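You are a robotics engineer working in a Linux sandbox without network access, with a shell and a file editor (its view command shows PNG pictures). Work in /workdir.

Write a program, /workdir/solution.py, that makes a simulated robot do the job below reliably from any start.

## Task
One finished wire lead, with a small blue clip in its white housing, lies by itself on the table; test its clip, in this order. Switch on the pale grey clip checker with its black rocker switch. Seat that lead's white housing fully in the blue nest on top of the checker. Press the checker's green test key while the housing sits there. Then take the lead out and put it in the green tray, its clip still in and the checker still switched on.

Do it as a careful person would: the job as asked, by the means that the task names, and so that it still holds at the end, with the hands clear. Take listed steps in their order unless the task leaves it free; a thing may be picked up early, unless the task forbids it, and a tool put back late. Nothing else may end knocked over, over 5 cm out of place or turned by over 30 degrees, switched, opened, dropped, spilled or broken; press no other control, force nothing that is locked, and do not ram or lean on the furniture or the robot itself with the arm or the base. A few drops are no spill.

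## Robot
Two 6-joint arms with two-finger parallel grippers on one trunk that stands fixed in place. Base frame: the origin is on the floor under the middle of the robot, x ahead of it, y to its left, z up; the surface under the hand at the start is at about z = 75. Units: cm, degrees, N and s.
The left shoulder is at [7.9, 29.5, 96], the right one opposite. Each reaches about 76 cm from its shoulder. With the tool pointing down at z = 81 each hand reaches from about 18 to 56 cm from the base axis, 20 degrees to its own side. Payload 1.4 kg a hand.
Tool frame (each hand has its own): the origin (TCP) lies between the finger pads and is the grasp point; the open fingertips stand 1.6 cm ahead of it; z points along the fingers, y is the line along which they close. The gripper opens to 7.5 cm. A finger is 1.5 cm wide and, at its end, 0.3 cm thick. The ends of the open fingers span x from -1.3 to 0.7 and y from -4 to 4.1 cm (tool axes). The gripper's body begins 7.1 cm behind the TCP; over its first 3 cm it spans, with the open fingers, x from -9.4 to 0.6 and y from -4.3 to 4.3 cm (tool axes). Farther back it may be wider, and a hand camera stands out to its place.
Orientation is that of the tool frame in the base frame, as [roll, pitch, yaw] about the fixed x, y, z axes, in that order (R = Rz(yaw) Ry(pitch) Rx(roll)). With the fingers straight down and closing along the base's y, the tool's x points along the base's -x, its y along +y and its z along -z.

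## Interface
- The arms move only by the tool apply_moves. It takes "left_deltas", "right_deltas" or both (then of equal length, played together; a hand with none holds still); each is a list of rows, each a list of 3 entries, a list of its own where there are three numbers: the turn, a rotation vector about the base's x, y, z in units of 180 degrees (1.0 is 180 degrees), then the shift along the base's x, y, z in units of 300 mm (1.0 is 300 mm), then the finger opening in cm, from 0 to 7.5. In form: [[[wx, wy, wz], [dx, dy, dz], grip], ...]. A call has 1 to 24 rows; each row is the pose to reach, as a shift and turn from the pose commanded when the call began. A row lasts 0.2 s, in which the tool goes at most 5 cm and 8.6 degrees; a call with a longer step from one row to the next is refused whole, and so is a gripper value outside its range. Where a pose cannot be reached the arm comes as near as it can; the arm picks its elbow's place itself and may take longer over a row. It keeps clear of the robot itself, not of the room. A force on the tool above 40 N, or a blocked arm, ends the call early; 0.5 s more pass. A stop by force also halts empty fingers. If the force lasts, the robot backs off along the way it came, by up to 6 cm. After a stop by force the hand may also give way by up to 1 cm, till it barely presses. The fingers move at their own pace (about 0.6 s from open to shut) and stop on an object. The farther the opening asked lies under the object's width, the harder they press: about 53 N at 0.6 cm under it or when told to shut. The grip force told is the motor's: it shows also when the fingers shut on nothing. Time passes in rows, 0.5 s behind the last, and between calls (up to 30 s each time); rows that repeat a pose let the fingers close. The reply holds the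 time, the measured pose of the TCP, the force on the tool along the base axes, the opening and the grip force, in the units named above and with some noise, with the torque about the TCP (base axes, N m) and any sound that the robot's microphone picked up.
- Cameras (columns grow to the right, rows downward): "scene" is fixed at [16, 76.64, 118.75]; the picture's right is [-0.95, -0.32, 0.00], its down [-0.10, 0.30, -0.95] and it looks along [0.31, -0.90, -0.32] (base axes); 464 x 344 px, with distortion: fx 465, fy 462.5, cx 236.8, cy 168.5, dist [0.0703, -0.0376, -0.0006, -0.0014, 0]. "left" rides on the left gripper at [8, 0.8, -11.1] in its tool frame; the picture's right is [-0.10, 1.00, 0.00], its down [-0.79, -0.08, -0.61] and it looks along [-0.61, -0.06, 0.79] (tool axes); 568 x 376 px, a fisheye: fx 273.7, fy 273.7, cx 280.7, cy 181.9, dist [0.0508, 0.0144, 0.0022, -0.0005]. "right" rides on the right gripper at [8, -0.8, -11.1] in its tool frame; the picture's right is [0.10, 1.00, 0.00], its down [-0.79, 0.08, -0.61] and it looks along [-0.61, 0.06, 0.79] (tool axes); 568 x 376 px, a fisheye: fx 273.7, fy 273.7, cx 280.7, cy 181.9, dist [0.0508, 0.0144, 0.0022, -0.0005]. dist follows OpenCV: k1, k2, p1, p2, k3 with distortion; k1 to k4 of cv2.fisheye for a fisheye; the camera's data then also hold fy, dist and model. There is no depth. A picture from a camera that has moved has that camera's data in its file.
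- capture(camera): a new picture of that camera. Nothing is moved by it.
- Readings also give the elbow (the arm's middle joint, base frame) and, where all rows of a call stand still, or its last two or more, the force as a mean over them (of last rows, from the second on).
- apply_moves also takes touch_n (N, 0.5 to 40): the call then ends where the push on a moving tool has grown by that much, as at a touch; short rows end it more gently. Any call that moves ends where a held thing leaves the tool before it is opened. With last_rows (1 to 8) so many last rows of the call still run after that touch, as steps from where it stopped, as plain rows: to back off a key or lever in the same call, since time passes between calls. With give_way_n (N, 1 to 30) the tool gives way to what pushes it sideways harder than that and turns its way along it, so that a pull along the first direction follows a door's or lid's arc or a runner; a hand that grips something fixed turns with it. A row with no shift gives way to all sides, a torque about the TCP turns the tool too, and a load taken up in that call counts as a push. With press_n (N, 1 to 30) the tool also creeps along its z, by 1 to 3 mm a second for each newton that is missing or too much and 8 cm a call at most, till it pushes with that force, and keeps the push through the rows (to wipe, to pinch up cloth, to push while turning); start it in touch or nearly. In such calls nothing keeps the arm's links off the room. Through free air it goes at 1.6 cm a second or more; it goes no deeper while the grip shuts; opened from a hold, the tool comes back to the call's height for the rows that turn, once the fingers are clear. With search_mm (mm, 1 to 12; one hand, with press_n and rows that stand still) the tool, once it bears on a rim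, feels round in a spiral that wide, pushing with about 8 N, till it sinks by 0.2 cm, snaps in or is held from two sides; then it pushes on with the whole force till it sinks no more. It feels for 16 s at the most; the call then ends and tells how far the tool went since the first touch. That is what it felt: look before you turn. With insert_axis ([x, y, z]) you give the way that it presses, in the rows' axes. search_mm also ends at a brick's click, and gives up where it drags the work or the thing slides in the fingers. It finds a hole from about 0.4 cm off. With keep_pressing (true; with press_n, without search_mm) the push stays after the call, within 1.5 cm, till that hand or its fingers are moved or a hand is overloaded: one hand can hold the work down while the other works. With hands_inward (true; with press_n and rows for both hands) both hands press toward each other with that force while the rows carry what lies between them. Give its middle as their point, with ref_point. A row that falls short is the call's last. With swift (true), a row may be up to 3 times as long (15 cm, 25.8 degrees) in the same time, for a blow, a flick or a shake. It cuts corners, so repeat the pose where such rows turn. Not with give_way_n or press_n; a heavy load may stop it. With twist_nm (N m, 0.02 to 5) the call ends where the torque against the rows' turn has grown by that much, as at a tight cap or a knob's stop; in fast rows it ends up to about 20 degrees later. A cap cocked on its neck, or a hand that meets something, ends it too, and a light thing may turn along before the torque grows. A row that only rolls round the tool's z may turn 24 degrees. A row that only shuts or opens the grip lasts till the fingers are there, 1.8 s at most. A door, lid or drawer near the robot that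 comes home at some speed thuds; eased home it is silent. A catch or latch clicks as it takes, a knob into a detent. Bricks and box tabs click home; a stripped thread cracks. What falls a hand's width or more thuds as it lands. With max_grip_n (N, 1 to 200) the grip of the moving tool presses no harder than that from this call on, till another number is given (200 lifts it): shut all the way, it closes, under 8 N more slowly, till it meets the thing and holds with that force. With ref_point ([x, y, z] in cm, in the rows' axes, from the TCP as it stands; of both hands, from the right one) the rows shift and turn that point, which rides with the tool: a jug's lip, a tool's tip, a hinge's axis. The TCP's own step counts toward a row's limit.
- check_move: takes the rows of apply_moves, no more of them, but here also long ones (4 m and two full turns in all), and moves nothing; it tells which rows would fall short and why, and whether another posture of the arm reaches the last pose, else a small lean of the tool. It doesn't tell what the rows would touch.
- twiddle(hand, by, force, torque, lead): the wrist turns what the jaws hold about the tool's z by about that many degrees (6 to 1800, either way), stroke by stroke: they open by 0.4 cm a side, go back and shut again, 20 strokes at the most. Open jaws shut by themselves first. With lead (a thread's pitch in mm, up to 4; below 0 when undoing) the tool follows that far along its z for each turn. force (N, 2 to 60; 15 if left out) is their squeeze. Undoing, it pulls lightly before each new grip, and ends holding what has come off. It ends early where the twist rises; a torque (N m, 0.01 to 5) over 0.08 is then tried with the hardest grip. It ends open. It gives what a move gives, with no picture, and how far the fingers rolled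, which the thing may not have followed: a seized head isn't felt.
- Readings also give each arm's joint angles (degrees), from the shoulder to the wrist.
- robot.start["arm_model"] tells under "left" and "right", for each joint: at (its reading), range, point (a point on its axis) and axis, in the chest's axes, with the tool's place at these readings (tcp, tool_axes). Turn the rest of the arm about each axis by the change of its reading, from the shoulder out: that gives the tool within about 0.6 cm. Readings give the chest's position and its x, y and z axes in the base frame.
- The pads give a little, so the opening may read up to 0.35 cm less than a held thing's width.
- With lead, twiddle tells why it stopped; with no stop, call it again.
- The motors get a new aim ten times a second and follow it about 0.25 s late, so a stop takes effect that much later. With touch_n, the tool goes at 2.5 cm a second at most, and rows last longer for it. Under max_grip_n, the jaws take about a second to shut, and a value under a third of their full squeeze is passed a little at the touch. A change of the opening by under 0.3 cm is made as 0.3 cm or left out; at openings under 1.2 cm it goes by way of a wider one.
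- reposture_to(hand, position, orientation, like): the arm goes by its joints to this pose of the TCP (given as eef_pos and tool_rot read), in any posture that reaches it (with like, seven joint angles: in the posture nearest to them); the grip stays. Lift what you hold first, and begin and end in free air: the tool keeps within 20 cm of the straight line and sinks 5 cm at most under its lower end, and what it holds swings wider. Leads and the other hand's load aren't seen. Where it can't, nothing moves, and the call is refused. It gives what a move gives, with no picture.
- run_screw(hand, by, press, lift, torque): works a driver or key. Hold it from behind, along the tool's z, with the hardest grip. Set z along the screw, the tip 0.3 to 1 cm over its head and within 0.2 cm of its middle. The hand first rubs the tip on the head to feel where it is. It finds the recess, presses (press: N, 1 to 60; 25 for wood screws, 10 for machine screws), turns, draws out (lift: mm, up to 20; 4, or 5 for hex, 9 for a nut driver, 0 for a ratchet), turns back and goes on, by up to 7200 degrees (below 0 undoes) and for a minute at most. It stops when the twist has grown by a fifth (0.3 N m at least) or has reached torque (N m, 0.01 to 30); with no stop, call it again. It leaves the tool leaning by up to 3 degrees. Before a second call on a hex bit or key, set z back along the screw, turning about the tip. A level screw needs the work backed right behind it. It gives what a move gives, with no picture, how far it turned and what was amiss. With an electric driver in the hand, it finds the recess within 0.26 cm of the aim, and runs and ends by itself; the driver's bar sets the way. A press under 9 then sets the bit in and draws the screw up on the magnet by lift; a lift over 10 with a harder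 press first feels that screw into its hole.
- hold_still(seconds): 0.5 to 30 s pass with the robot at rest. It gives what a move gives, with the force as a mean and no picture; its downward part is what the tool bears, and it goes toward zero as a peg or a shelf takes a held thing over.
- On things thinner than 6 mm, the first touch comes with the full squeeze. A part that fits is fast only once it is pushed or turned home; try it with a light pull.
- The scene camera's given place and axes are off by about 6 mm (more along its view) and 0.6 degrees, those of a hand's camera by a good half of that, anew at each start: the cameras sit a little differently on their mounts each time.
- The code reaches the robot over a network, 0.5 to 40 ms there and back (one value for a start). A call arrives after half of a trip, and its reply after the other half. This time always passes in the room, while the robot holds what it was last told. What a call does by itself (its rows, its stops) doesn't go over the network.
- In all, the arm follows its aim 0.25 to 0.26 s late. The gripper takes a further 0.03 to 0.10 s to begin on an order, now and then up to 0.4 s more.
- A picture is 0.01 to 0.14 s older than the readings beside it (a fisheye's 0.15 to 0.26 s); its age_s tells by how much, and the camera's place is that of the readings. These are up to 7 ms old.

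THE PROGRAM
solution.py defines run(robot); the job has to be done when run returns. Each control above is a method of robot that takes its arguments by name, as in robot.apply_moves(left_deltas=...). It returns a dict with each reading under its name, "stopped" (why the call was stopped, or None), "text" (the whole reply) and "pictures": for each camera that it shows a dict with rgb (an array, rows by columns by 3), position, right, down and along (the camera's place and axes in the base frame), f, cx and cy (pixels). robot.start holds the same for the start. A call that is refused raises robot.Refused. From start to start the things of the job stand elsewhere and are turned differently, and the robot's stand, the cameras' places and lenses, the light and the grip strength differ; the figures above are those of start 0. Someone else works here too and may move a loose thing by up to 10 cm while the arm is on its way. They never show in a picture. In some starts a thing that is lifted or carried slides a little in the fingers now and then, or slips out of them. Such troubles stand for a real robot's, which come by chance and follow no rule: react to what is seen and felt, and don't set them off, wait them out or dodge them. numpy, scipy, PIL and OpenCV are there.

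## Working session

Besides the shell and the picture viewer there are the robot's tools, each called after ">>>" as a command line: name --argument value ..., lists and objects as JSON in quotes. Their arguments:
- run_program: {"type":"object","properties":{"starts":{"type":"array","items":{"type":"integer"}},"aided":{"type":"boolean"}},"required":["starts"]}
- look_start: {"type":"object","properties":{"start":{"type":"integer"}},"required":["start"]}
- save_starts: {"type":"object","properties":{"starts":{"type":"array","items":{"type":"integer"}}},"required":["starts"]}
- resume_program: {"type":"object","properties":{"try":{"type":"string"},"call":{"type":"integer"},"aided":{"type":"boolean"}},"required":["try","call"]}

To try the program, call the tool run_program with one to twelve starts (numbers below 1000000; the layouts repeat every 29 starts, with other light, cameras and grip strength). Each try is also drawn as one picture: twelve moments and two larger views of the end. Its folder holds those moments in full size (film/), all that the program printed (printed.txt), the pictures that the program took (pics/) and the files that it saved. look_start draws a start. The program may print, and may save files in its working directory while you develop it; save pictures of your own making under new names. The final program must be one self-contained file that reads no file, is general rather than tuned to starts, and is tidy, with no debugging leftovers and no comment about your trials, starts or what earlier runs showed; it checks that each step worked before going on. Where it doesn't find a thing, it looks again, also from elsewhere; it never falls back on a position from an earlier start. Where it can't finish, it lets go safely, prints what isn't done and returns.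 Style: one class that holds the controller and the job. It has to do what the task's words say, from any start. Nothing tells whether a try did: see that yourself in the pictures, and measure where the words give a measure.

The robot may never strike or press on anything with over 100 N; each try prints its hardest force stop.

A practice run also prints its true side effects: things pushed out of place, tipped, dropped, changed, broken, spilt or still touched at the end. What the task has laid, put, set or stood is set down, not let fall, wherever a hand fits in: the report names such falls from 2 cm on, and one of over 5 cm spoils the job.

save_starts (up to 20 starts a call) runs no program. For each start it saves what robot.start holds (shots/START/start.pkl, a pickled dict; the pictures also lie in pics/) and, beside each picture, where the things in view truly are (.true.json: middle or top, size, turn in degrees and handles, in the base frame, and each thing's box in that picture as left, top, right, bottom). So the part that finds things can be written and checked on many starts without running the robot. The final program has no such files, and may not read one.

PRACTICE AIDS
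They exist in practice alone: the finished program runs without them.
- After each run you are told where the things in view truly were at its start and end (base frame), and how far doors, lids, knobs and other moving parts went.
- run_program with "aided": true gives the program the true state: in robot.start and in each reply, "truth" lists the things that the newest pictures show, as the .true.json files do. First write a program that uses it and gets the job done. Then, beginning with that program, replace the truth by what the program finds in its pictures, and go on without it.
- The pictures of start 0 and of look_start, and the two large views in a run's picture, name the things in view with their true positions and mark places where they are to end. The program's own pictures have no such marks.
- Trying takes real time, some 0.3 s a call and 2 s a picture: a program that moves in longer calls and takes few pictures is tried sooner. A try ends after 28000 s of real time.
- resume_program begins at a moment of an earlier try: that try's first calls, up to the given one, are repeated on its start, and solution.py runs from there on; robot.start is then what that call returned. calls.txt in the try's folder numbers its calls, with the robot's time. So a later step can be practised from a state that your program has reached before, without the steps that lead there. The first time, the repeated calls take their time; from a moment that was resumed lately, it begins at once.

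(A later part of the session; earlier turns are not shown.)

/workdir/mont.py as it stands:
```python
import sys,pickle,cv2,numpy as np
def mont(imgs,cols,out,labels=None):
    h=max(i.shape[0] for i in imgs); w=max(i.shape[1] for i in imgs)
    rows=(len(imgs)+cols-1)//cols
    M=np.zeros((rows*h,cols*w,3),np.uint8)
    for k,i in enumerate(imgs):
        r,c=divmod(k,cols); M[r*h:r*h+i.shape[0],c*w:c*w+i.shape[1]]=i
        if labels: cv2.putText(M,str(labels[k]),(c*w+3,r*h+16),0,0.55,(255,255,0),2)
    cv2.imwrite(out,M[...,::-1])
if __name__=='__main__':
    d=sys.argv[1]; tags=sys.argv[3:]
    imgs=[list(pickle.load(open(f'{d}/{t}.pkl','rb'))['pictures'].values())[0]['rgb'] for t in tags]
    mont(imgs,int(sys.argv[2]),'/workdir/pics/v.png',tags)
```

>>> run_program --starts '[304475,137891,264899,846570,241957,252483,4552,11276,399226,410686,316388,317556]'

```text
start 304475: the program ran to its end; ended at 242 s after 124 calls; force stops 0; side effects: none; picture: runs/027_start304475/film.png
truly, at the start (base frame, cm): checker power switch middle [58.8, 0.3, 79.1], turned to -12.0 degrees (shut -12.0, open 12.0); finished wire lead middle [39.2, -8.0, 75.4], turned -90.0 degrees; checker nest top [62.7, -0.3, 79.4], turned -90.0 degrees; checker test key middle [58.8, -3.5, 79.4], slid to -0.0 (shut 0.0, open 0.3); pass tray middle [40.7, 18.4, 76.3], turned -15.0 degrees; rework tray middle [50.3, -7.7, 76.3], turned -90.0 degrees; parts scale tare button middle [48.9, -31.4, 76.9], slid to -0.0 (shut 0.0, open 0.2); parts scale middle [57.5, -25.9, 75.9], turned -90.0 degrees; flexible wire lead middle [57.5, 31.0, 78.3], turned 122.0 degrees; clip checker middle [61.5, -3.5, 77.8], turned -90.0 degrees; flexible wire lead middle [60.1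, 31.0, 77.5], turned 135.0 degrees; banded lead hank middle [61.1, 34.2, 76.9], turned -90.0 degrees; flexible wire lead middle [54.1, 43.6, 75.4], turned 80.0 degrees
truly, at the end (base frame, cm): checker power switch middle [58.8, 0.3, 79.1], turned to 12.0 degrees (shut -12.0, open 12.0); finished wire lead middle [34.9, 21.6, 75.9], turned -126.0 degrees; checker nest top [62.7, -0.3, 79.4], turned -90.0 degrees; checker test key middle [58.8, -3.5, 79.4], slid to -0.0 (shut 0.0, open 0.3); pass tray middle [40.7, 18.4, 76.3], turned -15.0 degrees; parts scale tare button middle [48.9, -31.4, 76.9], slid to -0.0 (shut 0.0, open 0.2); flexible wire lead middle [57.5, 31.0, 78.3], turned 122.0 degrees; banded lead hank middle [61.1, 34.2, 76.9], turned -90.0 degrees; flexible wire lead middle [54.1, 43.6, 75.4], turned 80.0 degrees; parts scale middle [57.5, -25.9, 75.9], turned -90.0 degrees; flexible wire lead middle [60.1, 31.0, 77.5], turned 135.0 degrees; rework tray middle [50.3, -7.7, 76.3], turned -90.0 degrees; retainer clip middle [57.5, 50.4, 76.2], turned 101.0 degrees
truly, parts that move: checker power switch turns from -12 (shut) to 12 (open) degrees: -12 at the start, -12 to 12 on the way, 12 at the end; checker test key slides from 0 (shut) to 3 (open) mm: -0 at the start, -0 to 3 on the way, -0 at the end; parts scale tare button slides from 0 (shut) to 2 (open) mm: -0 at the start, -0 to -0 on the way, -0 at the end

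start 137891: the program ran to its end; ended at 276 s after 140 calls; force stops 0; side effects: none; picture: runs/027_start137891/film.png
truly, at the start (base frame, cm): checker power switch middle [53.8, 5.3, 79.1], turned to -12.0 degrees (shut -12.0, open 12.0); finished wire lead middle [34.2, -3.0, 75.4], turned -90.0 degrees; checker nest top [57.7, 4.7, 79.4], turned -90.0 degrees; checker test key middle [53.8, 1.5, 79.4], slid to -0.0 (shut 0.0, open 0.3); pass tray middle [48.1, 19.9, 76.3], turned 40.0 degrees; rework tray middle [45.3, -2.7, 76.3], turned -90.0 degrees; parts scale tare button middle [43.9, -26.4, 76.9], slid to -0.0 (shut 0.0, open 0.2); flexible wire lead middle [52.5, 36.0, 78.3], turned 122.0 degrees; clip checker middle [56.5, 1.5, 77.8], turned -90.0 degrees; flexible wire lead middle [55.1, 36.0, 77.5], turned 135.0 degrees; parts scale middle [52.5, -20.9, 75.9], turned -90.0 degrees; banded lead hank middle [56.1, 39.2, 76.9], turned -90.0 degrees; flexible wire lead middle [62.8, 3.8, 75.4], turned -178.0 degrees; flexible wire lead middle [64.1, 3.2, 75.4], turned 179.0 degrees; flexible wire lead middle [49.1, 48.7, 75.4], turned 80.0 degrees; flexible wire lead middle [65.4, 2.6, 75.4], turned 177.0 degrees
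truly, at the end (base frame, cm): checker power switch middle [53.8, 5.3, 79.1], turned to 12.0 degrees (shut -12.0, open 12.0); finished wire lead middle [43.9, 15.0, 75.8], turned -42.0 degrees; checker nest top [57.7, 4.7, 79.4], turned -90.0 degrees; checker test key middle [53.8, 1.5, 79.4], slid to -0.0 (shut 0.0, open 0.3); pass tray middle [48.0, 19.9, 76.3], turned 39.0 degrees; parts scale tare button middle [43.9, -26.4, 76.9], slid to -0.0 (shut 0.0, open 0.2); flexible wire lead middle [52.5, 36.0, 78.3], turned 122.0 degrees; banded lead hank middle [56.1, 39.2, 76.9], turned -90.0 degrees; flexible wire lead middle [55.1, 36.0, 77.5], turned 135.0 degrees; parts scale middle [52.5, -20.9, 75.9], turned -90.0 degrees; flexible wire lead middle [49.1, 48.7, 75.4], turned 80.0 degrees; retainer clip middle [53.8, 52.4, 76.0], turned 62.0 degrees; retainer clip middle [52.4, 53.2, 75.2], turned 170.0 degrees; retainer clip middle [53.3, 53.7, 76.2], turned -78.0 degrees; retainer clip middle [54.3, 52.8, 76.4], turned -26.0 degrees; retainer clip middle [53.3, 53.7, 75.4], turned -18.0 degrees
truly, parts that move: checker power switch turns from -12 (shut) to 12 (open) degrees: -12 at the start, -12 to 12 on the way, 12 at the end; checker test key slides from 0 (shut) to 3 (open) mm: -0 at the start, -0 to 3 on the way, -0 at the end; parts scale tare button slides from 0 (shut) to 2 (open) mm: -0 at the start, -0 to -0 on the way, -0 at the end
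Trouble: the housing did not enter the nest

start 264899: the program ran to its end; ended at 250 s after 125 calls; force stops 0; side effects: none; picture: runs/027_start264899/film.png
truly, at the start (base frame, cm): checker power switch middle [58.8, -4.7, 79.1], turned to -12.0 degrees (shut -12.0, open 12.0); finished wire lead middle [39.2, -13.0, 75.4], turned -90.0 degrees; checker nest top [62.7, -5.3, 79.4], turned -90.0 degrees; checker test key middle [58.8, -8.5, 79.4], slid to -0.0 (shut 0.0, open 0.3); pass tray middle [45.8, 6.0, 76.3], turned 165.0 degrees; rework tray middle [50.3, -12.7, 76.3], turned -90.0 degrees; parts scale tare button middle [48.9, -36.4, 76.9], slid to -0.0 (shut 0.0, open 0.2); clip checker middle [61.5, -8.5, 77.8], turned -90.0 degrees; parts scale middle [57.5, -30.9, 75.9], turned -90.0 degrees; flexible wire lead middle [57.5, 26.0, 78.3], turned 122.0 degrees; flexible wire lead middle [67.8, -6.2, 75.4], turned -178.0 degrees
truly, at the end (base frame, cm): checker power switch middle [58.8, -4.7, 79.1], turned to 12.0 degrees (shut -12.0, open 12.0); finished wire lead middle [40.0, 9.3, 75.8], turned -125.0 degrees; checker nest top [62.7, -5.3, 79.4], turned -90.0 degrees; checker test key middle [58.8, -8.5, 79.4], slid to -0.0 (shut 0.0, open 0.3); pass tray middle [45.8, 6.0, 76.3], turned 165.0 degrees; parts scale tare button middle [48.9, -36.4, 76.9], slid to -0.0 (shut 0.0, open 0.2); flexible wire lead middle [54.1, 38.6, 75.4], turned 80.0 degrees; flexible wire lead middle [57.5, 26.0, 78.3], turned 122.0 degrees; banded lead hank middle [61.1, 29.2, 76.9], turned -90.0 degrees; parts scale middle [57.5, -30.9, 75.9], turned -90.0 degrees; rework tray middle [50.3, -12.7, 76.3], turned -90.0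 degrees; flexible wire lead middle [60.1, 26.0, 77.5], turned 135.0 degrees; retainer clip middle [57.4, 43.2, 75.2], turned 170.0 degrees; retainer clip middle [57.5, 45.4, 76.2], turned 101.0 degrees; retainer clip middle [58.3, 43.7, 76.2], turned -78.0 degrees; retainer clip middle [58.8, 42.4, 76.0], turned 62.0 degrees
truly, parts that move: checker power switch turns from -12 (shut) to 12 (open) degrees: -12 at the start, -12 to 12 on the way, 12 at the end; checker test key slides from 0 (shut) to 3 (open) mm: -0 at the start, -0 to 3 on the way, -0 at the end; parts scale tare button slides from 0 (shut) to 2 (open) mm: -0 at the start, -0 to -0 on the way, -0 at the end

start 846570: the program ran to its end; ended at 264 s after 138 calls; force stops 0; side effects: none; picture: runs/027_start846570/film.png
truly, at the start (base frame, cm): checker power switch middle [58.8, 0.3, 79.1], turned to -12.0 degrees (shut -12.0, open 12.0); finished wire lead middle [39.2, -8.0, 75.4], turned -90.0 degrees; checker nest top [62.7, -0.3, 79.4], turned -90.0 degrees; checker test key middle [58.8, -3.5, 79.4], slid to -0.0 (shut 0.0, open 0.3); pass tray middle [47.1, 14.4, 76.3], turned 27.0 degrees; rework tray middle [50.3, -7.7, 76.3], turned -90.0 degrees; parts scale tare button middle [48.9, -31.4, 76.9], slid to -0.0 (shut 0.0, open 0.2); parts scale middle [57.5, -25.9, 75.9], turned -90.0 degrees; clip checker middle [61.5, -3.5, 77.8], turned -90.0 degrees; flexible wire lead middle [57.5, 31.0, 78.3], turned 122.0 degrees; flexible wire lead middle [60.1, 31.0, 77.5], turned 135.0 degrees; banded lead hank middle [61.1, 34.2, 76.9], turned -90.0 degrees; flexible wire lead middle [67.8, -1.2, 75.4], turned -178.0 degrees; flexible wire lead middle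 [54.1, 43.7, 75.4], turned 80.0 degrees
truly, at the end (base frame, cm): checker power switch middle [58.8, 0.3, 79.1], turned to 12.0 degrees (shut -12.0, open 12.0); finished wire lead middle [42.0, 10.5, 75.8], turned -56.0 degrees; checker nest top [62.7, -0.3, 79.4], turned -90.0 degrees; checker test key middle [58.8, -3.5, 79.4], slid to -0.0 (shut 0.0, open 0.3); pass tray middle [47.1, 14.4, 76.3], turned 27.0 degrees; parts scale tare button middle [48.9, -31.4, 76.9], slid to -0.0 (shut 0.0, open 0.2); flexible wire lead middle [57.5, 31.0, 78.3], turned 122.0 degrees; parts scale middle [57.5, -25.9, 75.9], turned -90.0 degrees; banded lead hank middle [61.1, 34.2, 76.9], turned -90.0 degrees; flexible wire lead middle [54.1, 43.7, 75.4], turned 80.0 degrees; flexible wire lead middle [60.1, 31.0, 77.5], turned 135.0 degrees; rework tray middle [50.3, -7.7, 76.3], turned -90.0 degrees; retainer clip middle [57.4, 48.2, 75.2], turned 170.0 degrees; retainer clip middle [58.8, 47.4, 76.0], turned 62.0 degrees; retainer clip middle [58.3, 48.7, 76.2], turned -78.0 degrees; retainer clip middle [57.5, 50.4, 76.2], turned 101.0 degrees
truly, parts that move: checker power switch turns from -12 (shut) to 12 (open) degrees: -12 at the start, -12 to 12 on the way, 12 at the end; checker test key slides from 0 (shut) to 3 (open) mm: -0 at the start, -0 to 3 on the way, -0 at the end; parts scale tare button slides from 0 (shut) to 2 (open) mm: -0 at the start, -0 to -0 on the way, -0 at the end

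start 241957: the program ran to its end; ended at 236 s after 129 calls; force stops 0; side effects: none; picture: runs/027_start241957/film.png
truly, at the start (base frame, cm): checker power switch middle [63.8, 0.3, 79.1], turned to -12.0 degrees (shut -12.0, open 12.0); finished wire lead middle [44.2, -8.0, 75.4], turned -90.0 degrees; checker nest top [67.7, -0.3, 79.4], turned -90.0 degrees; checker test key middle [63.8, -3.5, 79.4], slid to -0.0 (shut 0.0, open 0.3); pass tray middle [48.0, 17.0, 76.3], turned 32.0 degrees; rework tray middle [55.3, -7.7, 76.3], turned -90.0 degrees; flexible wire lead middle [62.5, 30.9, 78.3], turned 122.0 degrees; parts scale tare button middle [53.9, -31.4, 76.9], slid to -0.0 (shut 0.0, open 0.2); banded lead hank middle [66.1, 34.2, 76.9], turned -90.0 degrees; flexible wire lead middle [65.1, 31.0, 77.5], turned 135.0 degrees
truly, at the end (base frame, cm): checker power switch middle [63.8, 0.3, 79.1], turned to 12.0 degrees (shut -12.0, open 12.0); finished wire lead middle [43.3, 12.7, 75.8], turned -49.0 degrees; checker nest top [67.7, -0.3, 79.4], turned -90.0 degrees; checker test key middle [63.8, -3.5, 79.4], slid to -0.0 (shut 0.0, open 0.3); pass tray middle [48.0, 17.0, 76.3], turned 32.0 degrees; parts scale tare button middle [53.9, -31.4, 76.9], slid to -0.0 (shut 0.0, open 0.2); flexible wire lead middle [62.5, 30.9, 78.3], turned 122.0 degrees; banded lead hank middle [66.1, 34.2, 76.9], turned -90.0 degrees; flexible wire lead middle [59.1, 43.6, 75.4], turned 80.0 degrees; parts scale middle [62.5, -25.9, 75.9], turned -90.0 degrees; flexible wire lead middle [65.1, 31.0, 77.5], turned 135.0 degrees; rework tray middle [55.3, -7.7, 76.3], turned -90.0 degrees; retainer clip middle [63.3, 48.7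, 76.2], turned -78.0 degrees; retainer clip middle [62.5, 50.4, 76.2], turned 101.0 degrees
truly, parts that move: checker power switch turns from -12 (shut) to 12 (open) degrees: -12 at the start, -12 to 12 on the way, 12 at the end; checker test key slides from 0 (shut) to 3 (open) mm: -0 at the start, -0 to 3 on the way, -0 at the end; parts scale tare button slides from 0 (shut) to 2 (open) mm: -0 at the start, -0 to -0 on the way, -0 at the end

start 252483: the program ran to its end; ended at 240 s after 119 calls; force stops 0; side effects: none; picture: runs/027_start252483/film.png
truly, at the start (base frame, cm): checker power switch middle [58.8, 0.3, 79.1], turned to -12.0 degrees (shut -12.0, open 12.0); finished wire lead middle [39.2, -8.0, 75.4], turned -90.0 degrees; checker nest top [62.7, -0.3, 79.4], turned -90.0 degrees; checker test key middle [58.8, -3.5, 79.4], slid to -0.0 (shut 0.0, open 0.3); pass tray middle [52.6, 9.2, 76.3], turned 176.0 degrees; rework tray middle [50.3, -7.7, 76.3], turned -90.0 degrees; parts scale tare button middle [48.9, -31.4, 76.9], slid to -0.0 (shut 0.0, open 0.2); parts scale middle [57.5, -25.9, 75.9], turned -90.0 degrees; clip checker middle [61.5, -3.5, 77.8], turned -90.0 degrees; flexible wire lead middle [67.8, -1.2, 75.4], turned -178.0 degrees
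truly, at the end (base frame, cm): checker power switch middle [58.8, 0.3, 79.1], turned to 12.0 degrees (shut -12.0, open 12.0); finished wire lead middle [46.5, 11.1, 75.8], turned -114.0 degrees; checker nest top [62.7, -0.3, 79.4], turned -90.0 degrees; checker test key middle [58.8, -3.5, 79.4], slid to -0.0 (shut 0.0, open 0.3); pass tray middle [52.6, 9.2, 76.3], turned 176.0 degrees; parts scale tare button middle [48.9, -31.4, 76.9], slid to -0.0 (shut 0.0, open 0.2); flexible wire lead middle [57.5, 31.0, 78.3], turned 122.0 degrees; banded lead hank middle [61.1, 34.2, 76.9], turned -90.0 degrees; flexible wire lead middle [54.1, 43.6, 75.4], turned 80.0 degrees; parts scale middle [57.5, -25.9, 75.9], turned -90.0 degrees; flexible wire lead middle [60.1, 31.0, 77.5], turned 135.0 degrees; rework tray middle [50.3, -7.7, 76.3], turned -90.0 degrees; retainer clip middle [57.4, 48.2, 75.2], turned 170.0 degrees; retainer clip middle [58.8, 47.4, 76.0], turned 62.0 degrees; retainer clip middle [58.3, 48.7, 76.2], turned -78.0 degrees; retainer clip middle [57.5, 50.4, 76.2], turned 101.0 degrees
truly, parts that move: checker power switch turns from -12 (shut) to 12 (open) degrees: -12 at the start, -12 to 12 on the way, 12 at the end; checker test key slides from 0 (shut) to 3 (open) mm: -0 at the start, -0 to 3 on the way, -0 at the end; parts scale tare button slides from 0 (shut) to 2 (open) mm: -0 at the start, -0 to -0 on the way, -0 at the end

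start 4552: the program ran to its end; ended at 237 s after 122 calls; force stops 0; side effects: none; picture: runs/027_start4552/film.png
truly, at the start (base frame, cm): checker power switch middle [58.8, 0.3, 79.1], turned to -12.0 degrees (shut -12.0, open 12.0); finished wire lead middle [39.2, -8.0, 75.4], turned -90.0 degrees; checker nest top [62.7, -0.3, 79.4], turned -90.0 degrees; checker test key middle [58.8, -3.5, 79.4], slid to -0.0 (shut 0.0, open 0.3); pass tray middle [53.7, 9.0, 76.3], turned -2.0 degrees; rework tray middle [50.3, -7.7, 76.3], turned -90.0 degrees; parts scale tare button middle [48.9, -31.4, 76.9], slid to -0.0 (shut 0.0, open 0.2); parts scale middle [57.5, -25.9, 75.9], turned -90.0 degrees; clip checker middle [61.5, -3.5, 77.8], turned -90.0 degrees
truly, at the end (base frame, cm): checker power switch middle [58.8, 0.3, 79.1], turned to 12.0 degrees (shut -12.0, open 12.0); finished wire lead middle [47.5, 11.1, 75.8], turned -111.0 degrees; checker nest top [62.7, -0.3, 79.4], turned -90.0 degrees; checker test key middle [58.8, -3.5, 79.4], slid to -0.0 (shut 0.0, open 0.3); pass tray middle [53.6, 9.0, 76.3], turned -2.0 degrees; parts scale tare button middle [48.9, -31.4, 76.9], slid to -0.0 (shut 0.0, open 0.2); flexible wire lead middle [57.5, 31.0, 78.3], turned 122.0 degrees; banded lead hank middle [61.1, 34.2, 76.9], turned -90.0 degrees; flexible wire lead middle [54.1, 43.6, 75.4], turned 80.0 degrees; parts scale middle [57.5, -25.9, 75.9], turned -90.0 degrees; flexible wire lead middle [60.1, 31.0, 77.5], turned 135.0 degrees; rework tray middle [50.3, -7.7, 76.3], turned -90.0 degrees; retainer clip middle [57.4, 48.2, 75.2], turned 170.0 degrees; retainer clip middle [58.8, 47.4, 76.0], turned 62.0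 degrees; retainer clip middle [58.3, 48.7, 76.2], turned -78.0 degrees; retainer clip middle [57.5, 50.4, 76.2], turned 101.0 degrees
truly, parts that move: checker power switch turns from -12 (shut) to 12 (open) degrees: -12 at the start, -12 to 12 on the way, 12 at the end; checker test key slides from 0 (shut) to 3 (open) mm: -0 at the start, -0 to 3 on the way, -0 at the end; parts scale tare button slides from 0 (shut) to 2 (open) mm: -0 at the start, -0 to -0 on the way, -0 at the end

start 11276: the program ran to its end; ended at 314 s after 173 calls; force stops 0; side effects: none; picture: runs/027_start11276/film.png
truly, at the start (base frame, cm): checker power switch middle [63.8, 0.3, 79.1], turned to -12.0 degrees (shut -12.0, open 12.0); finished wire lead middle [44.2, -8.0, 75.4], turned -90.0 degrees; checker nest top [67.7, -0.3, 79.4], turned -90.0 degrees; checker test key middle [63.8, -3.5, 79.4], slid to -0.0 (shut 0.0, open 0.3); pass tray middle [59.3, 13.6, 76.3], turned -155.0 degrees; rework tray middle [55.3, -7.7, 76.3], turned -90.0 degrees; parts scale tare button middle [53.9, -31.4, 76.9], slid to -0.0 (shut 0.0, open 0.2); parts scale middle [62.5, -25.9, 75.9], turned -90.0 degrees; flexible wire lead middle [62.5, 30.9, 78.3], turned 122.0 degrees; clip checker middle [66.5, -3.5, 77.8], turned -90.0 degrees
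truly, at the end (base frame, cm): checker power switch middle [63.8, 0.3, 79.1], turned to 12.0 degrees (shut -12.0, open 12.0); finished wire lead middle [53.9, 11.9, 75.9], turned 118.0 degrees; checker nest top [67.7, -0.3, 79.4], turned -90.0 degrees; checker test key middle [63.8, -3.5, 79.4], slid to -0.0 (shut 0.0, open 0.3); pass tray middle [59.1, 13.5, 76.3], turned -154.0 degrees; parts scale tare button middle [53.9, -31.4, 76.9], slid to -0.0 (shut 0.0, open 0.2); flexible wire lead middle [62.5, 30.9, 78.3], turned 122.0 degrees; flexible wire lead middle [59.1, 43.6, 75.4], turned 80.0 degrees; banded lead hank middle [66.1, 34.2, 76.9], turned -90.0 degrees; parts scale middle [62.5, -25.9, 75.9], turned -90.0 degrees; rework tray middle [55.3, -7.7, 76.3], turned -90.0 degrees; flexible wire lead middle [65.1, 31.0, 77.5], turned 135.0 degrees
truly, parts that move: checker power switch turns from -12 (shut) to 12 (open) degrees: -12 at the start, -12 to 12 on the way, 12 at the end; checker test key slides from 0 (shut) to 3 (open) mm: -0 at the start, -0 to 3 on the way, -0 at the end; parts scale tare button slides from 0 (shut) to 2 (open) mm: -0 at the start, -0 to -0 on the way, -0 at the end

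start 399226: the program ran to its end; ended at 467 s after 229 calls; force stops 0; side effects: none; picture: runs/027_start399226/film.png
truly, at the start (base frame, cm): checker power switch middle [58.8, 0.3, 79.1], turned to -12.0 degrees (shut -12.0, open 12.0); finished wire lead middle [39.2, -8.0, 75.4], turned -90.0 degrees; checker nest top [62.7, -0.3, 79.4], turned -90.0 degrees; checker test key middle [58.8, -3.5, 79.4], slid to -0.0 (shut 0.0, open 0.3); pass tray middle [48.4, 12.8, 76.3], turned 1.0 degrees; rework tray middle [50.3, -7.7, 76.3], turned -90.0 degrees; parts scale tare button middle [48.9, -31.4, 76.9], slid to -0.0 (shut 0.0, open 0.2); parts scale middle [57.5, -25.9, 75.9], turned -90.0 degrees; flexible wire lead middle [57.5, 31.0, 78.3], turned 122.0 degrees; clip checker middle [61.5, -3.5, 77.8], turned -90.0 degrees; flexible wire lead middle [60.1, 31.0, 77.5], turned 135.0 degrees; banded lead hank middle [61.1, 34.2, 76.9], turned -90.0 degrees; flexible wire lead middle [54.1, 43.6, 75.4], turned 80.0 degrees
truly, at the end (base frame, cm): checker power switch middle [58.8, 0.3, 79.1], turned to 12.0 degrees (shut -12.0, open 12.0); finished wire lead middle [54.3, 14.5, 75.9], turned 95.0 degrees; checker nest top [62.7, -0.3, 79.4], turned -90.0 degrees; checker test key middle [58.8, -3.5, 79.4], slid to -0.0 (shut 0.0, open 0.3); pass tray middle [48.4, 12.8, 76.3], turned 0.0 degrees; parts scale tare button middle [48.9, -31.4, 76.9], slid to -0.0 (shut 0.0, open 0.2); flexible wire lead middle [57.5, 31.0, 78.3], turned 122.0 degrees; banded lead hank middle [61.1, 34.2, 76.9], turned -90.0 degrees; flexible wire lead middle [54.1, 43.6, 75.4], turned 80.0 degrees; parts scale middle [57.5, -25.9, 75.9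], turned -90.0 degrees; flexible wire lead middle [60.1, 31.0, 77.5], turned 135.0 degrees; rework tray middle [50.3, -7.7, 76.3], turned -90.0 degrees; retainer clip middle [57.4, 48.2, 75.2], turned 170.0 degrees; retainer clip middle [58.8, 47.4, 76.0], turned 62.0 degrees; retainer clip middle [58.3, 48.7, 76.2], turned -78.0 degrees; retainer clip middle [57.5, 50.4, 76.2], turned 101.0 degrees
truly, parts that move: checker power switch turns from -12 (shut) to 12 (open) degrees: -12 at the start, -12 to 12 on the way, 12 at the end; checker test key slides from 0 (shut) to 3 (open) mm: -0 at the start, -0 to 3 on the way, -0 at the end; parts scale tare button slides from 0 (shut) to 2 (open) mm: -0 at the start, -0 to -0 on the way, -0 at the end
Trouble: the green tray is no longer where it was
Trouble: the left arm cannot reach
Trouble: the green tray is no longer where it was
Trouble: the left arm cannot reach
Trouble: the green tray is no longer where it was
Trouble: the left arm cannot reach

start 410686: the program ran to its end; ended at 245 s after 125 calls; force stops 0; side effects: none; picture: runs/027_start410686/film.png
truly, at the start (base frame, cm): checker power switch middle [53.8, 0.3, 79.1], turned to -12.0 degrees (shut -12.0, open 12.0); finished wire lead middle [34.2, -8.0, 75.4], turned -90.0 degrees; checker nest top [57.7, -0.3, 79.4], turned -90.0 degrees; checker test key middle [53.8, -3.5, 79.4], slid to -0.0 (shut 0.0, open 0.3); pass tray middle [49.7, 15.4, 76.3], turned -127.0 degrees; rework tray middle [45.3, -7.7, 76.3], turned -90.0 degrees; parts scale tare button middle [43.9, -31.4, 76.9], slid to -0.0 (shut 0.0, open 0.2); flexible wire lead middle [52.5, 31.0, 78.3], turned 122.0 degrees; clip checker middle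 [56.5, -3.5, 77.8], turned -90.0 degrees; parts scale middle [52.5, -25.9, 75.9], turned -90.0 degrees; flexible wire lead middle [55.1, 31.0, 77.5], turned 135.0 degrees; banded lead hank middle [56.1, 34.2, 76.9], turned -90.0 degrees; flexible wire lead middle [62.8, -1.2, 75.4], turned -178.0 degrees; flexible wire lead middle [49.1, 43.7, 75.4], turned 80.0 degrees; flexible wire lead middle [64.1, -1.8, 75.4], turned 179.0 degrees
truly, at the end (base frame, cm): checker power switch middle [53.8, 0.3, 79.1], turned to 12.0 degrees (shut -12.0, open 12.0); finished wire lead middle [52.1, 21.1, 75.8], turned 151.0 degrees; checker nest top [57.7, -0.3, 79.4], turned -90.0 degrees; checker test key middle [53.8, -3.5, 79.4], slid to -0.0 (shut 0.0, open 0.3); pass tray middle [49.7, 15.4, 76.3], turned -127.0 degrees; parts scale tare button middle [43.9, -31.4, 76.9], slid to -0.0 (shut 0.0, open 0.2); flexible wire lead middle [52.5, 31.0, 78.3], turned 122.0 degrees; banded lead hank middle [56.1, 34.2, 76.9], turned -90.0 degrees; flexible wire lead middle [49.1, 43.7, 75.4], turned 80.0 degrees; parts scale middle [52.5, -25.9, 75.9], turned -90.0 degrees; flexible wire lead middle [55.1, 31.0, 77.5], turned 135.0 degrees; retainer clip middle [52.4, 48.2, 75.2], turned 170.0 degrees; rework tray middle [45.3, -7.7, 76.3], turned -90.0 degrees; retainer clip middle [53.8, 47.4, 76.0], turned 62.0 degrees; retainer clip middle [53.3, 48.7, 76.2], turned -78.0 degrees; retainer clip middle [54.3, 47.8, 76.4], turned -26.0 degrees
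truly, parts that move: checker power switch turns from -12 (shut) to 12 (open) degrees: -12 at the start, -12 to 12 on the way, 12 at the end; checker test key slides from 0 (shut) to 3 (open) mm: -0 at the start, -0 to 3 on the way, -0 at the end; parts scale tare button slides from 0 (shut) to 2 (open) mm: -0 at the start, -0 to -0 on the way, -0 at the end

start 316388: the program ran to its end; ended at 254 s after 136 calls; force stops 0; side effects: none; picture: runs/027_start316388/film.png
truly, at the start (base frame, cm): checker power switch middle [63.8, 0.3, 79.1], turned to -12.0 degrees (shut -12.0, open 12.0); finished wire lead middle [44.2, -8.0, 75.4], turned -90.0 degrees; checker nest top [67.7, -0.3, 79.4], turned -90.0 degrees; checker test key middle [63.8, -3.5, 79.4], slid to -0.0 (shut 0.0, open 0.3); pass tray middle [53.8, 16.5, 76.3], turned 39.0 degrees; rework tray middle [55.3, -7.7, 76.3], turned -90.0 degrees; parts scale tare button middle [53.9, -31.4, 76.9], slid to -0.0 (shut 0.0, open 0.2); parts scale middle [62.5, -25.9, 75.9], turned -90.0 degrees; clip checker middle [66.5, -3.5, 77.8], turned -90.0 degrees
truly, at the end (base frame, cm): checker power switch middle [63.8, 0.3, 79.1], turned to 12.0 degrees (shut -12.0, open 12.0); finished wire lead middle [57.6, 21.4, 75.8], turned 138.0 degrees; checker nest top [67.7, -0.3, 79.4], turned -90.0 degrees; checker test key middle [63.8, -3.5, 79.4], slid to -0.0 (shut 0.0, open 0.3); pass tray middle [53.8, 16.5, 76.3], turned 39.0 degrees; parts scale tare button middle [53.9, -31.4, 76.9], slid to -0.0 (shut 0.0, open 0.2); flexible wire lead middle [62.5, 30.9, 78.3], turned 122.0 degrees; banded lead hank middle [66.1, 34.2, 76.9], turned -90.0 degrees; flexible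 wire lead middle [59.1, 43.6, 75.4], turned 80.0 degrees; parts scale middle [62.5, -25.9, 75.9], turned -90.0 degrees; flexible wire lead middle [65.1, 31.0, 77.5], turned 135.0 degrees; rework tray middle [55.3, -7.7, 76.3], turned -90.0 degrees; retainer clip middle [62.4, 48.2, 75.2], turned 170.0 degrees; retainer clip middle [63.8, 47.3, 76.0], turned 62.0 degrees; retainer clip middle [63.3, 48.7, 76.2], turned -78.0 degrees; retainer clip middle [62.5, 50.4, 76.2], turned 101.0 degrees
truly, parts that move: checker power switch turns from -12 (shut) to 12 (open) degrees: -12 at the start, -12 to 12 on the way, 12 at the end; checker test key slides from 0 (shut) to 3 (open) mm: -0 at the start, -0 to 3 on the way, -0 at the end; parts scale tare button slides from 0 (shut) to 2 (open) mm: -0 at the start, -0 to -0 on the way, -0 at the end

start 317556: the program ran to its end; ended at 249 s after 126 calls; force stops 0; side effects: none; picture: runs/027_start317556/film.png
truly, at the start (base frame, cm): checker power switch middle [58.8, 0.3, 79.1], turned to -12.0 degrees (shut -12.0, open 12.0); finished wire lead middle [39.2, -8.0, 75.4], turned -90.0 degrees; checker nest top [62.7, -0.3, 79.4], turned -90.0 degrees; checker test key middle [58.8, -3.5, 79.4], slid to -0.0 (shut 0.0, open 0.3); pass tray middle [38.1, 11.1, 76.3], turned 103.0 degrees; rework tray middle [50.3, -7.7, 76.3], turned -90.0 degrees; parts scale tare button middle [48.9, -31.4, 76.9], slid to -0.0 (shut 0.0, open 0.2); parts scale middle [57.5, -25.9, 75.9], turned -90.0 degrees; clip checker middle [61.5, -3.5, 77.8], turned -90.0 degrees; flexible wire lead middle [57.5, 31.0, 78.3], turned 122.0 degrees
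truly, at the end (base frame, cm): checker power switch middle [58.8, 0.3, 79.1], turned to 12.0 degrees (shut -12.0, open 12.0); finished wire lead middle [37.8, 17.8, 75.8], turned 173.0 degrees; checker nest top [62.7, -0.3, 79.4], turned -90.0 degrees; checker test key middle [58.8, -3.5, 79.4], slid to -0.0 (shut 0.0, open 0.3); pass tray middle [38.1, 11.1, 76.3], turned 103.0 degrees; parts scale tare button middle [48.9, -31.4, 76.9], slid to -0.0 (shut 0.0, open 0.2); flexible wire lead middle [57.5, 31.0, 78.3], turned 122.0 degrees; banded lead hank middle [61.1, 34.2, 76.9], turned -90.0 degrees; flexible wire lead middle [54.1, 43.6, 75.4], turned 80.0 degrees; parts scale middle [57.5, -25.9, 75.9], turned -90.0 degrees; flexible wire lead middle [60.1, 31.0, 77.5], turned 135.0 degrees; rework tray middle [50.3, -7.7, 76.3], turned -90.0 degrees; retainer clip middle [57.4, 48.2, 75.2], turned 170.0 degrees; retainer clip middle [58.8, 47.4, 76.0], turned 62.0 degrees; retainer clip middle [58.3, 48.7, 76.2], turned -78.0 degrees; retainer clip middle [57.5, 50.4, 76.2], turned 101.0 degrees
truly, parts that move: checker power switch turns from -12 (shut) to 12 (open) degrees: -12 at the start, -12 to 12 on the way, 12 at the end; checker test key slides from 0 (shut) to 3 (open) mm: -0 at the start, -0 to 3 on the way, -0 at the end; parts scale tare button slides from 0 (shut) to 2 (open) mm: -0 at the start, -0 to -0 on the way, -0 at the end
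```

```bash
cd /workdir; ls runs/027_start399226 runs/027_start399226/pics | head -30; ls runs/027_start399226/pics | wc -l; grep -n capture runs/027_start399226/calls.txt | tail -32 | cut -c1-80 | tr '\n' ';'; cat endpics.py; cat runs/027_start399226/pics/$(ls runs/027_start399226/pics | grep json | tail -1) | tr -d ' \n' | cut -c1-600
```

```text
runs/027_start399226:
calls.txt
film
film.png
pics
printed.txt
solution.py

runs/027_start399226/pics:
000_left.json
000_left.png
000_right.json
000_right.png
000_scene.json
000_scene.png
004_left.json
004_left.png
007_left.json
007_left.png
010_left.json
010_left.png
013_left.json
013_left.png
016_left.json
016_left.png
018_left.json
018_left.png
022_left.json
022_left.png
026_left.json
128
108:108 221.7 s capture;111:111 225.8 s capture;113:113 227.7 s capture;121:121 237.2 s capture;123:123 241.1 s capture;125:125 246.1 s capture;131:131 257.9 s capture;133:133 262.7 s capture;139:139 274.8 s capture;141:141 279.8 s capture;155:155 311.5 s capture;158:158 317.9 s capture;161:161 327.6 s capture;164:164 334.6 s capture;167:167 341.5 s capture;170:170 349.2 s capture;172:172 354.5 s capture;174:174 358.1 s capture;178:178 369.5 s capture;181:181 378.7 s capture;184:184 388.1 s capture;187:187 397.3 s capture;190:190 405.9 s capture;193:193 417.2 s capture;196:196 423.7 s capture;198:198 425.6 s capture;201:201 428.8 s capture;205:205 432.6 s capture;215:215 441.1 s capture;219:219 448.5 s capture;221:221 452.2 s capture;228:228 463.4 s capture;"""endpics.py RUNNO: crop of the tray in the last captured picture of each start"""
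import sys,glob; sys.path.insert(0,'/workdir/dev')
from util import *
imgs=[]
for d in sorted(glob.glob(f'/workdir/runs/{sys.argv[1]}_*'),key=lambda s:int(s.split('start')[-1])):
    if sys.argv[2:] and d.split('start')[-1] not in sys.argv[2:]: continue
    st,V=views(d,sorted(glob.glob(d+'/state_*'))[-1]); v=V[max(V)]; t=find_tray(v)
    if t is None: t=st['tray']
    g=np.stack(np.meshgrid(np.arange(-11,11,.05),np.arange(7,-7,-.05),[0.]),-1)[:,:,0]
    px=project(v,place(inverse(camera_pose(v))@t,g)); o=sample(rgb(v),px,cv2.INTER_CUBIC); cv2.putText(o,d.split('_')[-1],(3,16),0,0.55,(255,255,0),2); imgs.append(o)
mont(imgs,4,'/workdir/pics/p.png')
{"position":[27.4,16.19,104.43],"right":[0.2935,0.9512,0.0954],"down":[0.5567,-0.2513,0.7919],"along":[0.7772,-0.1793,-0.6032],"f":273.7,"cx":280.7,"cy":181.9,"fy":273.7,"dist":[0.0508,0.0144,0.0022,-0.0005],"model":"fisheye","age_s":0.181}
```

```bash
cd /workdir && cat > lastpics.py <<'E'
"""lastpics.py RUNNO [starts]: the last captured picture of each try, cut round the green tray"""
import sys,glob,cv2,numpy as np
from mont import mont
imgs=[]
for d in sorted(glob.glob(f'/workdir/runs/{sys.argv[1]}_*'),key=lambda s:int(s.split('start')[-1])):
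    if sys.argv[2:] and d.split('start')[-1] not in sys.argv[2:]: continue
    im=cv2.imread(sorted(glob.glob(d+'/pics/*.png'))[-1]); f=np.log(im.astype(np.float32)+8)
    m=((f[...,1]-f[...,2])>0.12).astype(np.uint8); m=cv2.morphologyEx(m,cv2.MORPH_OPEN,np.ones((5,5)))
    n,lab,st,cen=cv2.connectedComponentsWithStats(m); k=1+st[1:,4].argmax(); x,y,w,h=st[k,:4]; c=(x+w/2,y+h/2); z=380/(max(w,h)+24)
    o=cv2.warpAffine(im,np.array([[z,0,190-c[0]*z],[0,z,190-c[1]*z]]),(380,380),flags=cv2.INTER_CUBIC)
    o=(o*(235/np.percentile(o,99.8))).clip(0,255).astype(np.uint8); s=d.split('start')[-1]
    cv2.putText(o,f'{s} L{int(s)%29}',(3,16),0,0.55,(0,255,255),2); imgs.append(o[...,::-1])
mont(imgs,4,'/workdir/pics/p.png')
E
cat > rawpics.py <<'E'
"""rawpics.py RUNDIR cols calls..."""
import sys,glob,cv2
from mont import mont
imgs=[]
for c in sys.argv[3:]:
    im=cv2.imread(glob.glob(f'{sys.argv[1]}/pics/{int(c):03d}_*.png')[0])[...,::-1].copy(); cv2.putText(im,c,(3,16),0,0.55,(255,255,0),2); imgs.append(im)
mont(imgs,int(sys.argv[2]),'/workdir/pics/v.png')
E
python3 lastpics.py 027; python3 rawpics.py runs/027_start399226 3 123 125 133 141 219 221
```

```text
Traceback (most recent call last):
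  File "/workdir/rawpics.py", line 6, in <module>
    im=cv2.imread(glob.glob(f'{sys.argv[1]}/pics/{int(c):03d}_*.png')[0])[...,::-1].copy(); cv2.putText(im,c,(3,16),0,0.55,(255,255,0),2); imgs.append(im)
                  ~~~~~~~~~~~~~~~~~~~~~~~~~~~~~~~~~~~~~~~~~~~~~~~~~~~^^^
IndexError: list index out of range
```

View /workdir/pics/p.png

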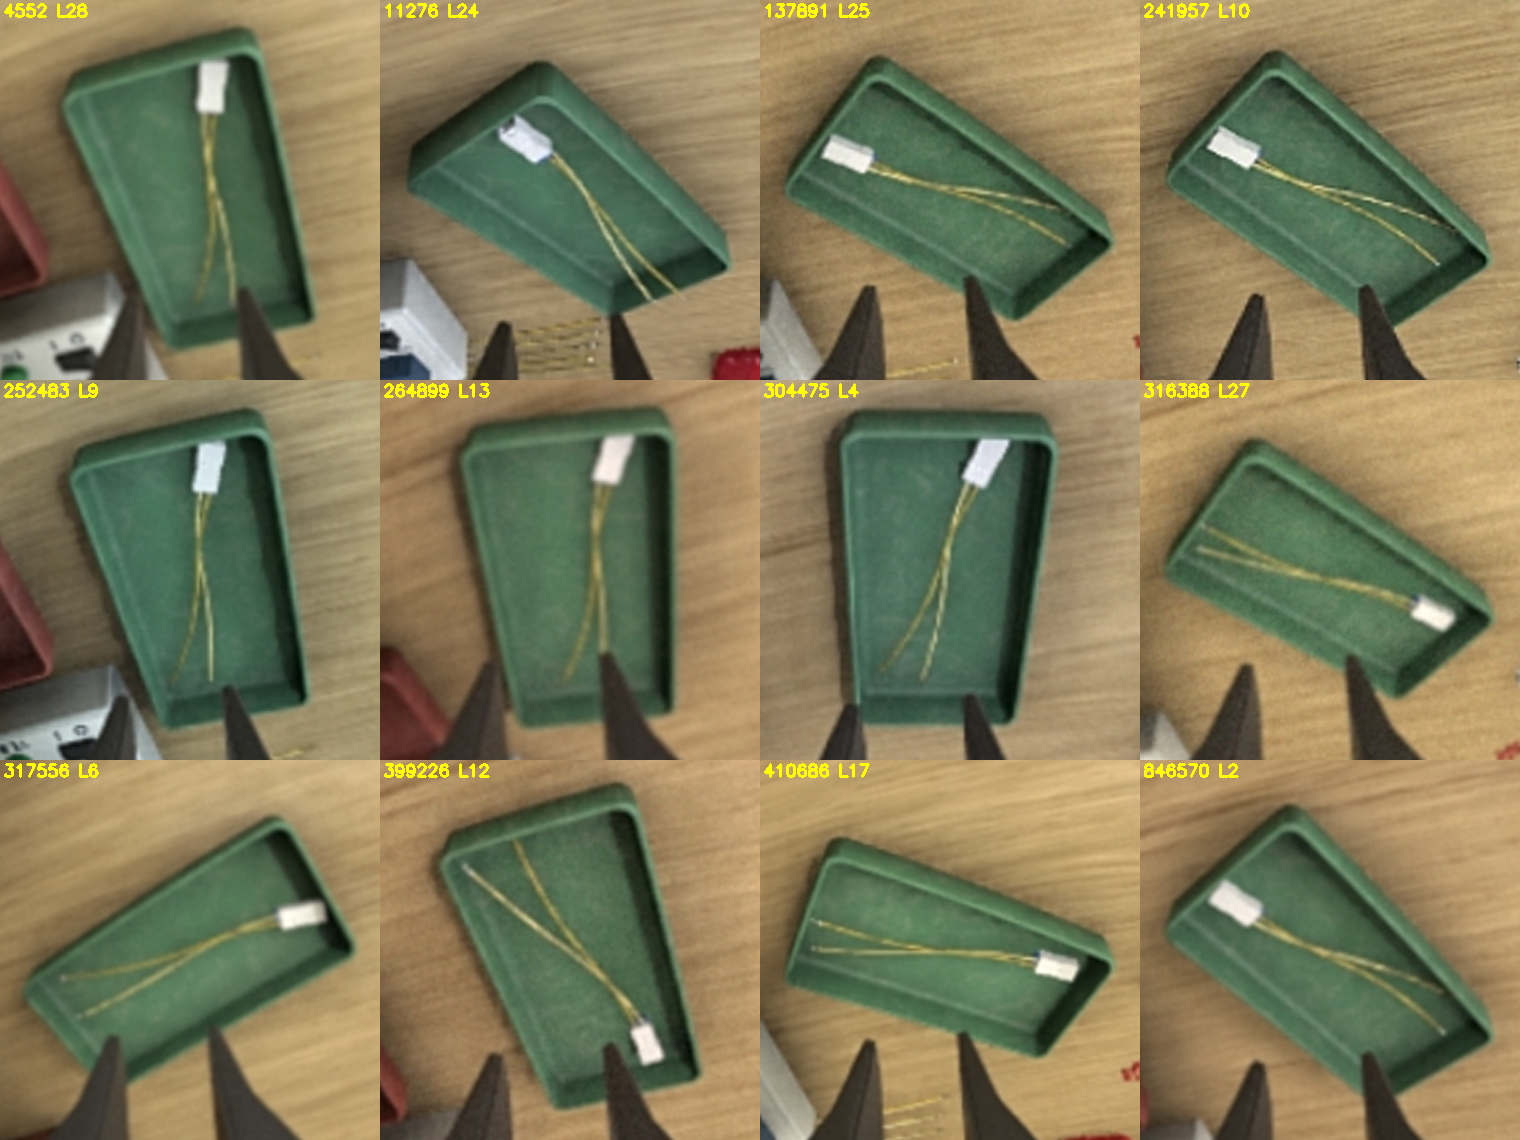

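View /workdir/pics/v.png

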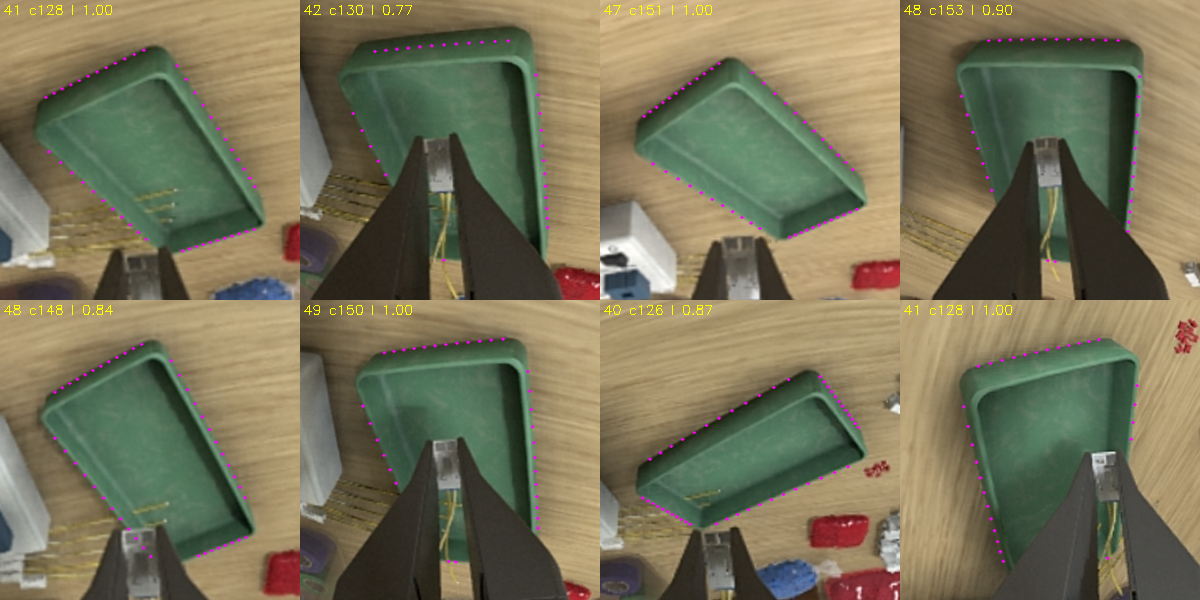

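```bash
cd /workdir && ls runs/027_start399226/pics | grep png | sed -n '30,64p' | tr '\n' ' '; sed -i 's/{int(c):03d}/{int(c)-1:03d}/' rawpics.py; python3 rawpics.py runs/027_start399226 3 123 125 133 141 219 221
```

```text
108_left.png 125_left.png 128_left.png 133_left.png 137_left.png 139_left.png 148_left.png 150_left.png 152_left.png 159_left.png 161_left.png 168_left.png 170_left.png 186_left.png 189_left.png 193_left.png 196_left.png 199_left.png 203_left.png 205_left.png 207_left.png 212_right.png 215_right.png 219_right.png 222_right.png 225_right.png 229_left.png 232_left.png 234_left.png 237_left.png 241_left.png 252_left.png 256_left.png 258_left.png 266_left.png Traceback (most recent call last):
  File "/workdir/rawpics.py", line 6, in <module>
    im=cv2.imread(glob.glob(f'{sys.argv[1]}/pics/{int(c)-1:03d}_*.png')[0])[...,::-1].copy(); cv2.putText(im,c,(3,16),0,0.55,(255,255,0),2); imgs.append(im)
                  ~~~~~~~~~~~~~~~~~~~~~~~~~~~~~~~~~~~~~~~~~~~~~~~~~~~~~^^^
IndexError: list index out of range
```

```bash
cd /workdir && cat > rawpics.py <<'E'
"""rawpics.py RUNDIR cols calls..."""
import sys,glob,cv2,re
from mont import mont
d=sys.argv[1]; caps=[int(l.split()[0]) for l in open(d+'/calls.txt') if 'capture' in l]; files=sorted(glob.glob(d+'/pics/*.png'))[3:]
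imgs=[]
for c in sys.argv[3:]:
    f=files[caps.index(int(c))]; im=cv2.imread(f)[...,::-1].copy(); cv2.putText(im,c+' '+f[-13:],(3,16),0,0.55,(255,255,0),2); imgs.append(im)
mont(imgs,int(sys.argv[2]),'/workdir/pics/v.png')
E
python3 rawpics.py runs/027_start399226 3 123 125 133 141 219 221
```

```text
(no output)
```

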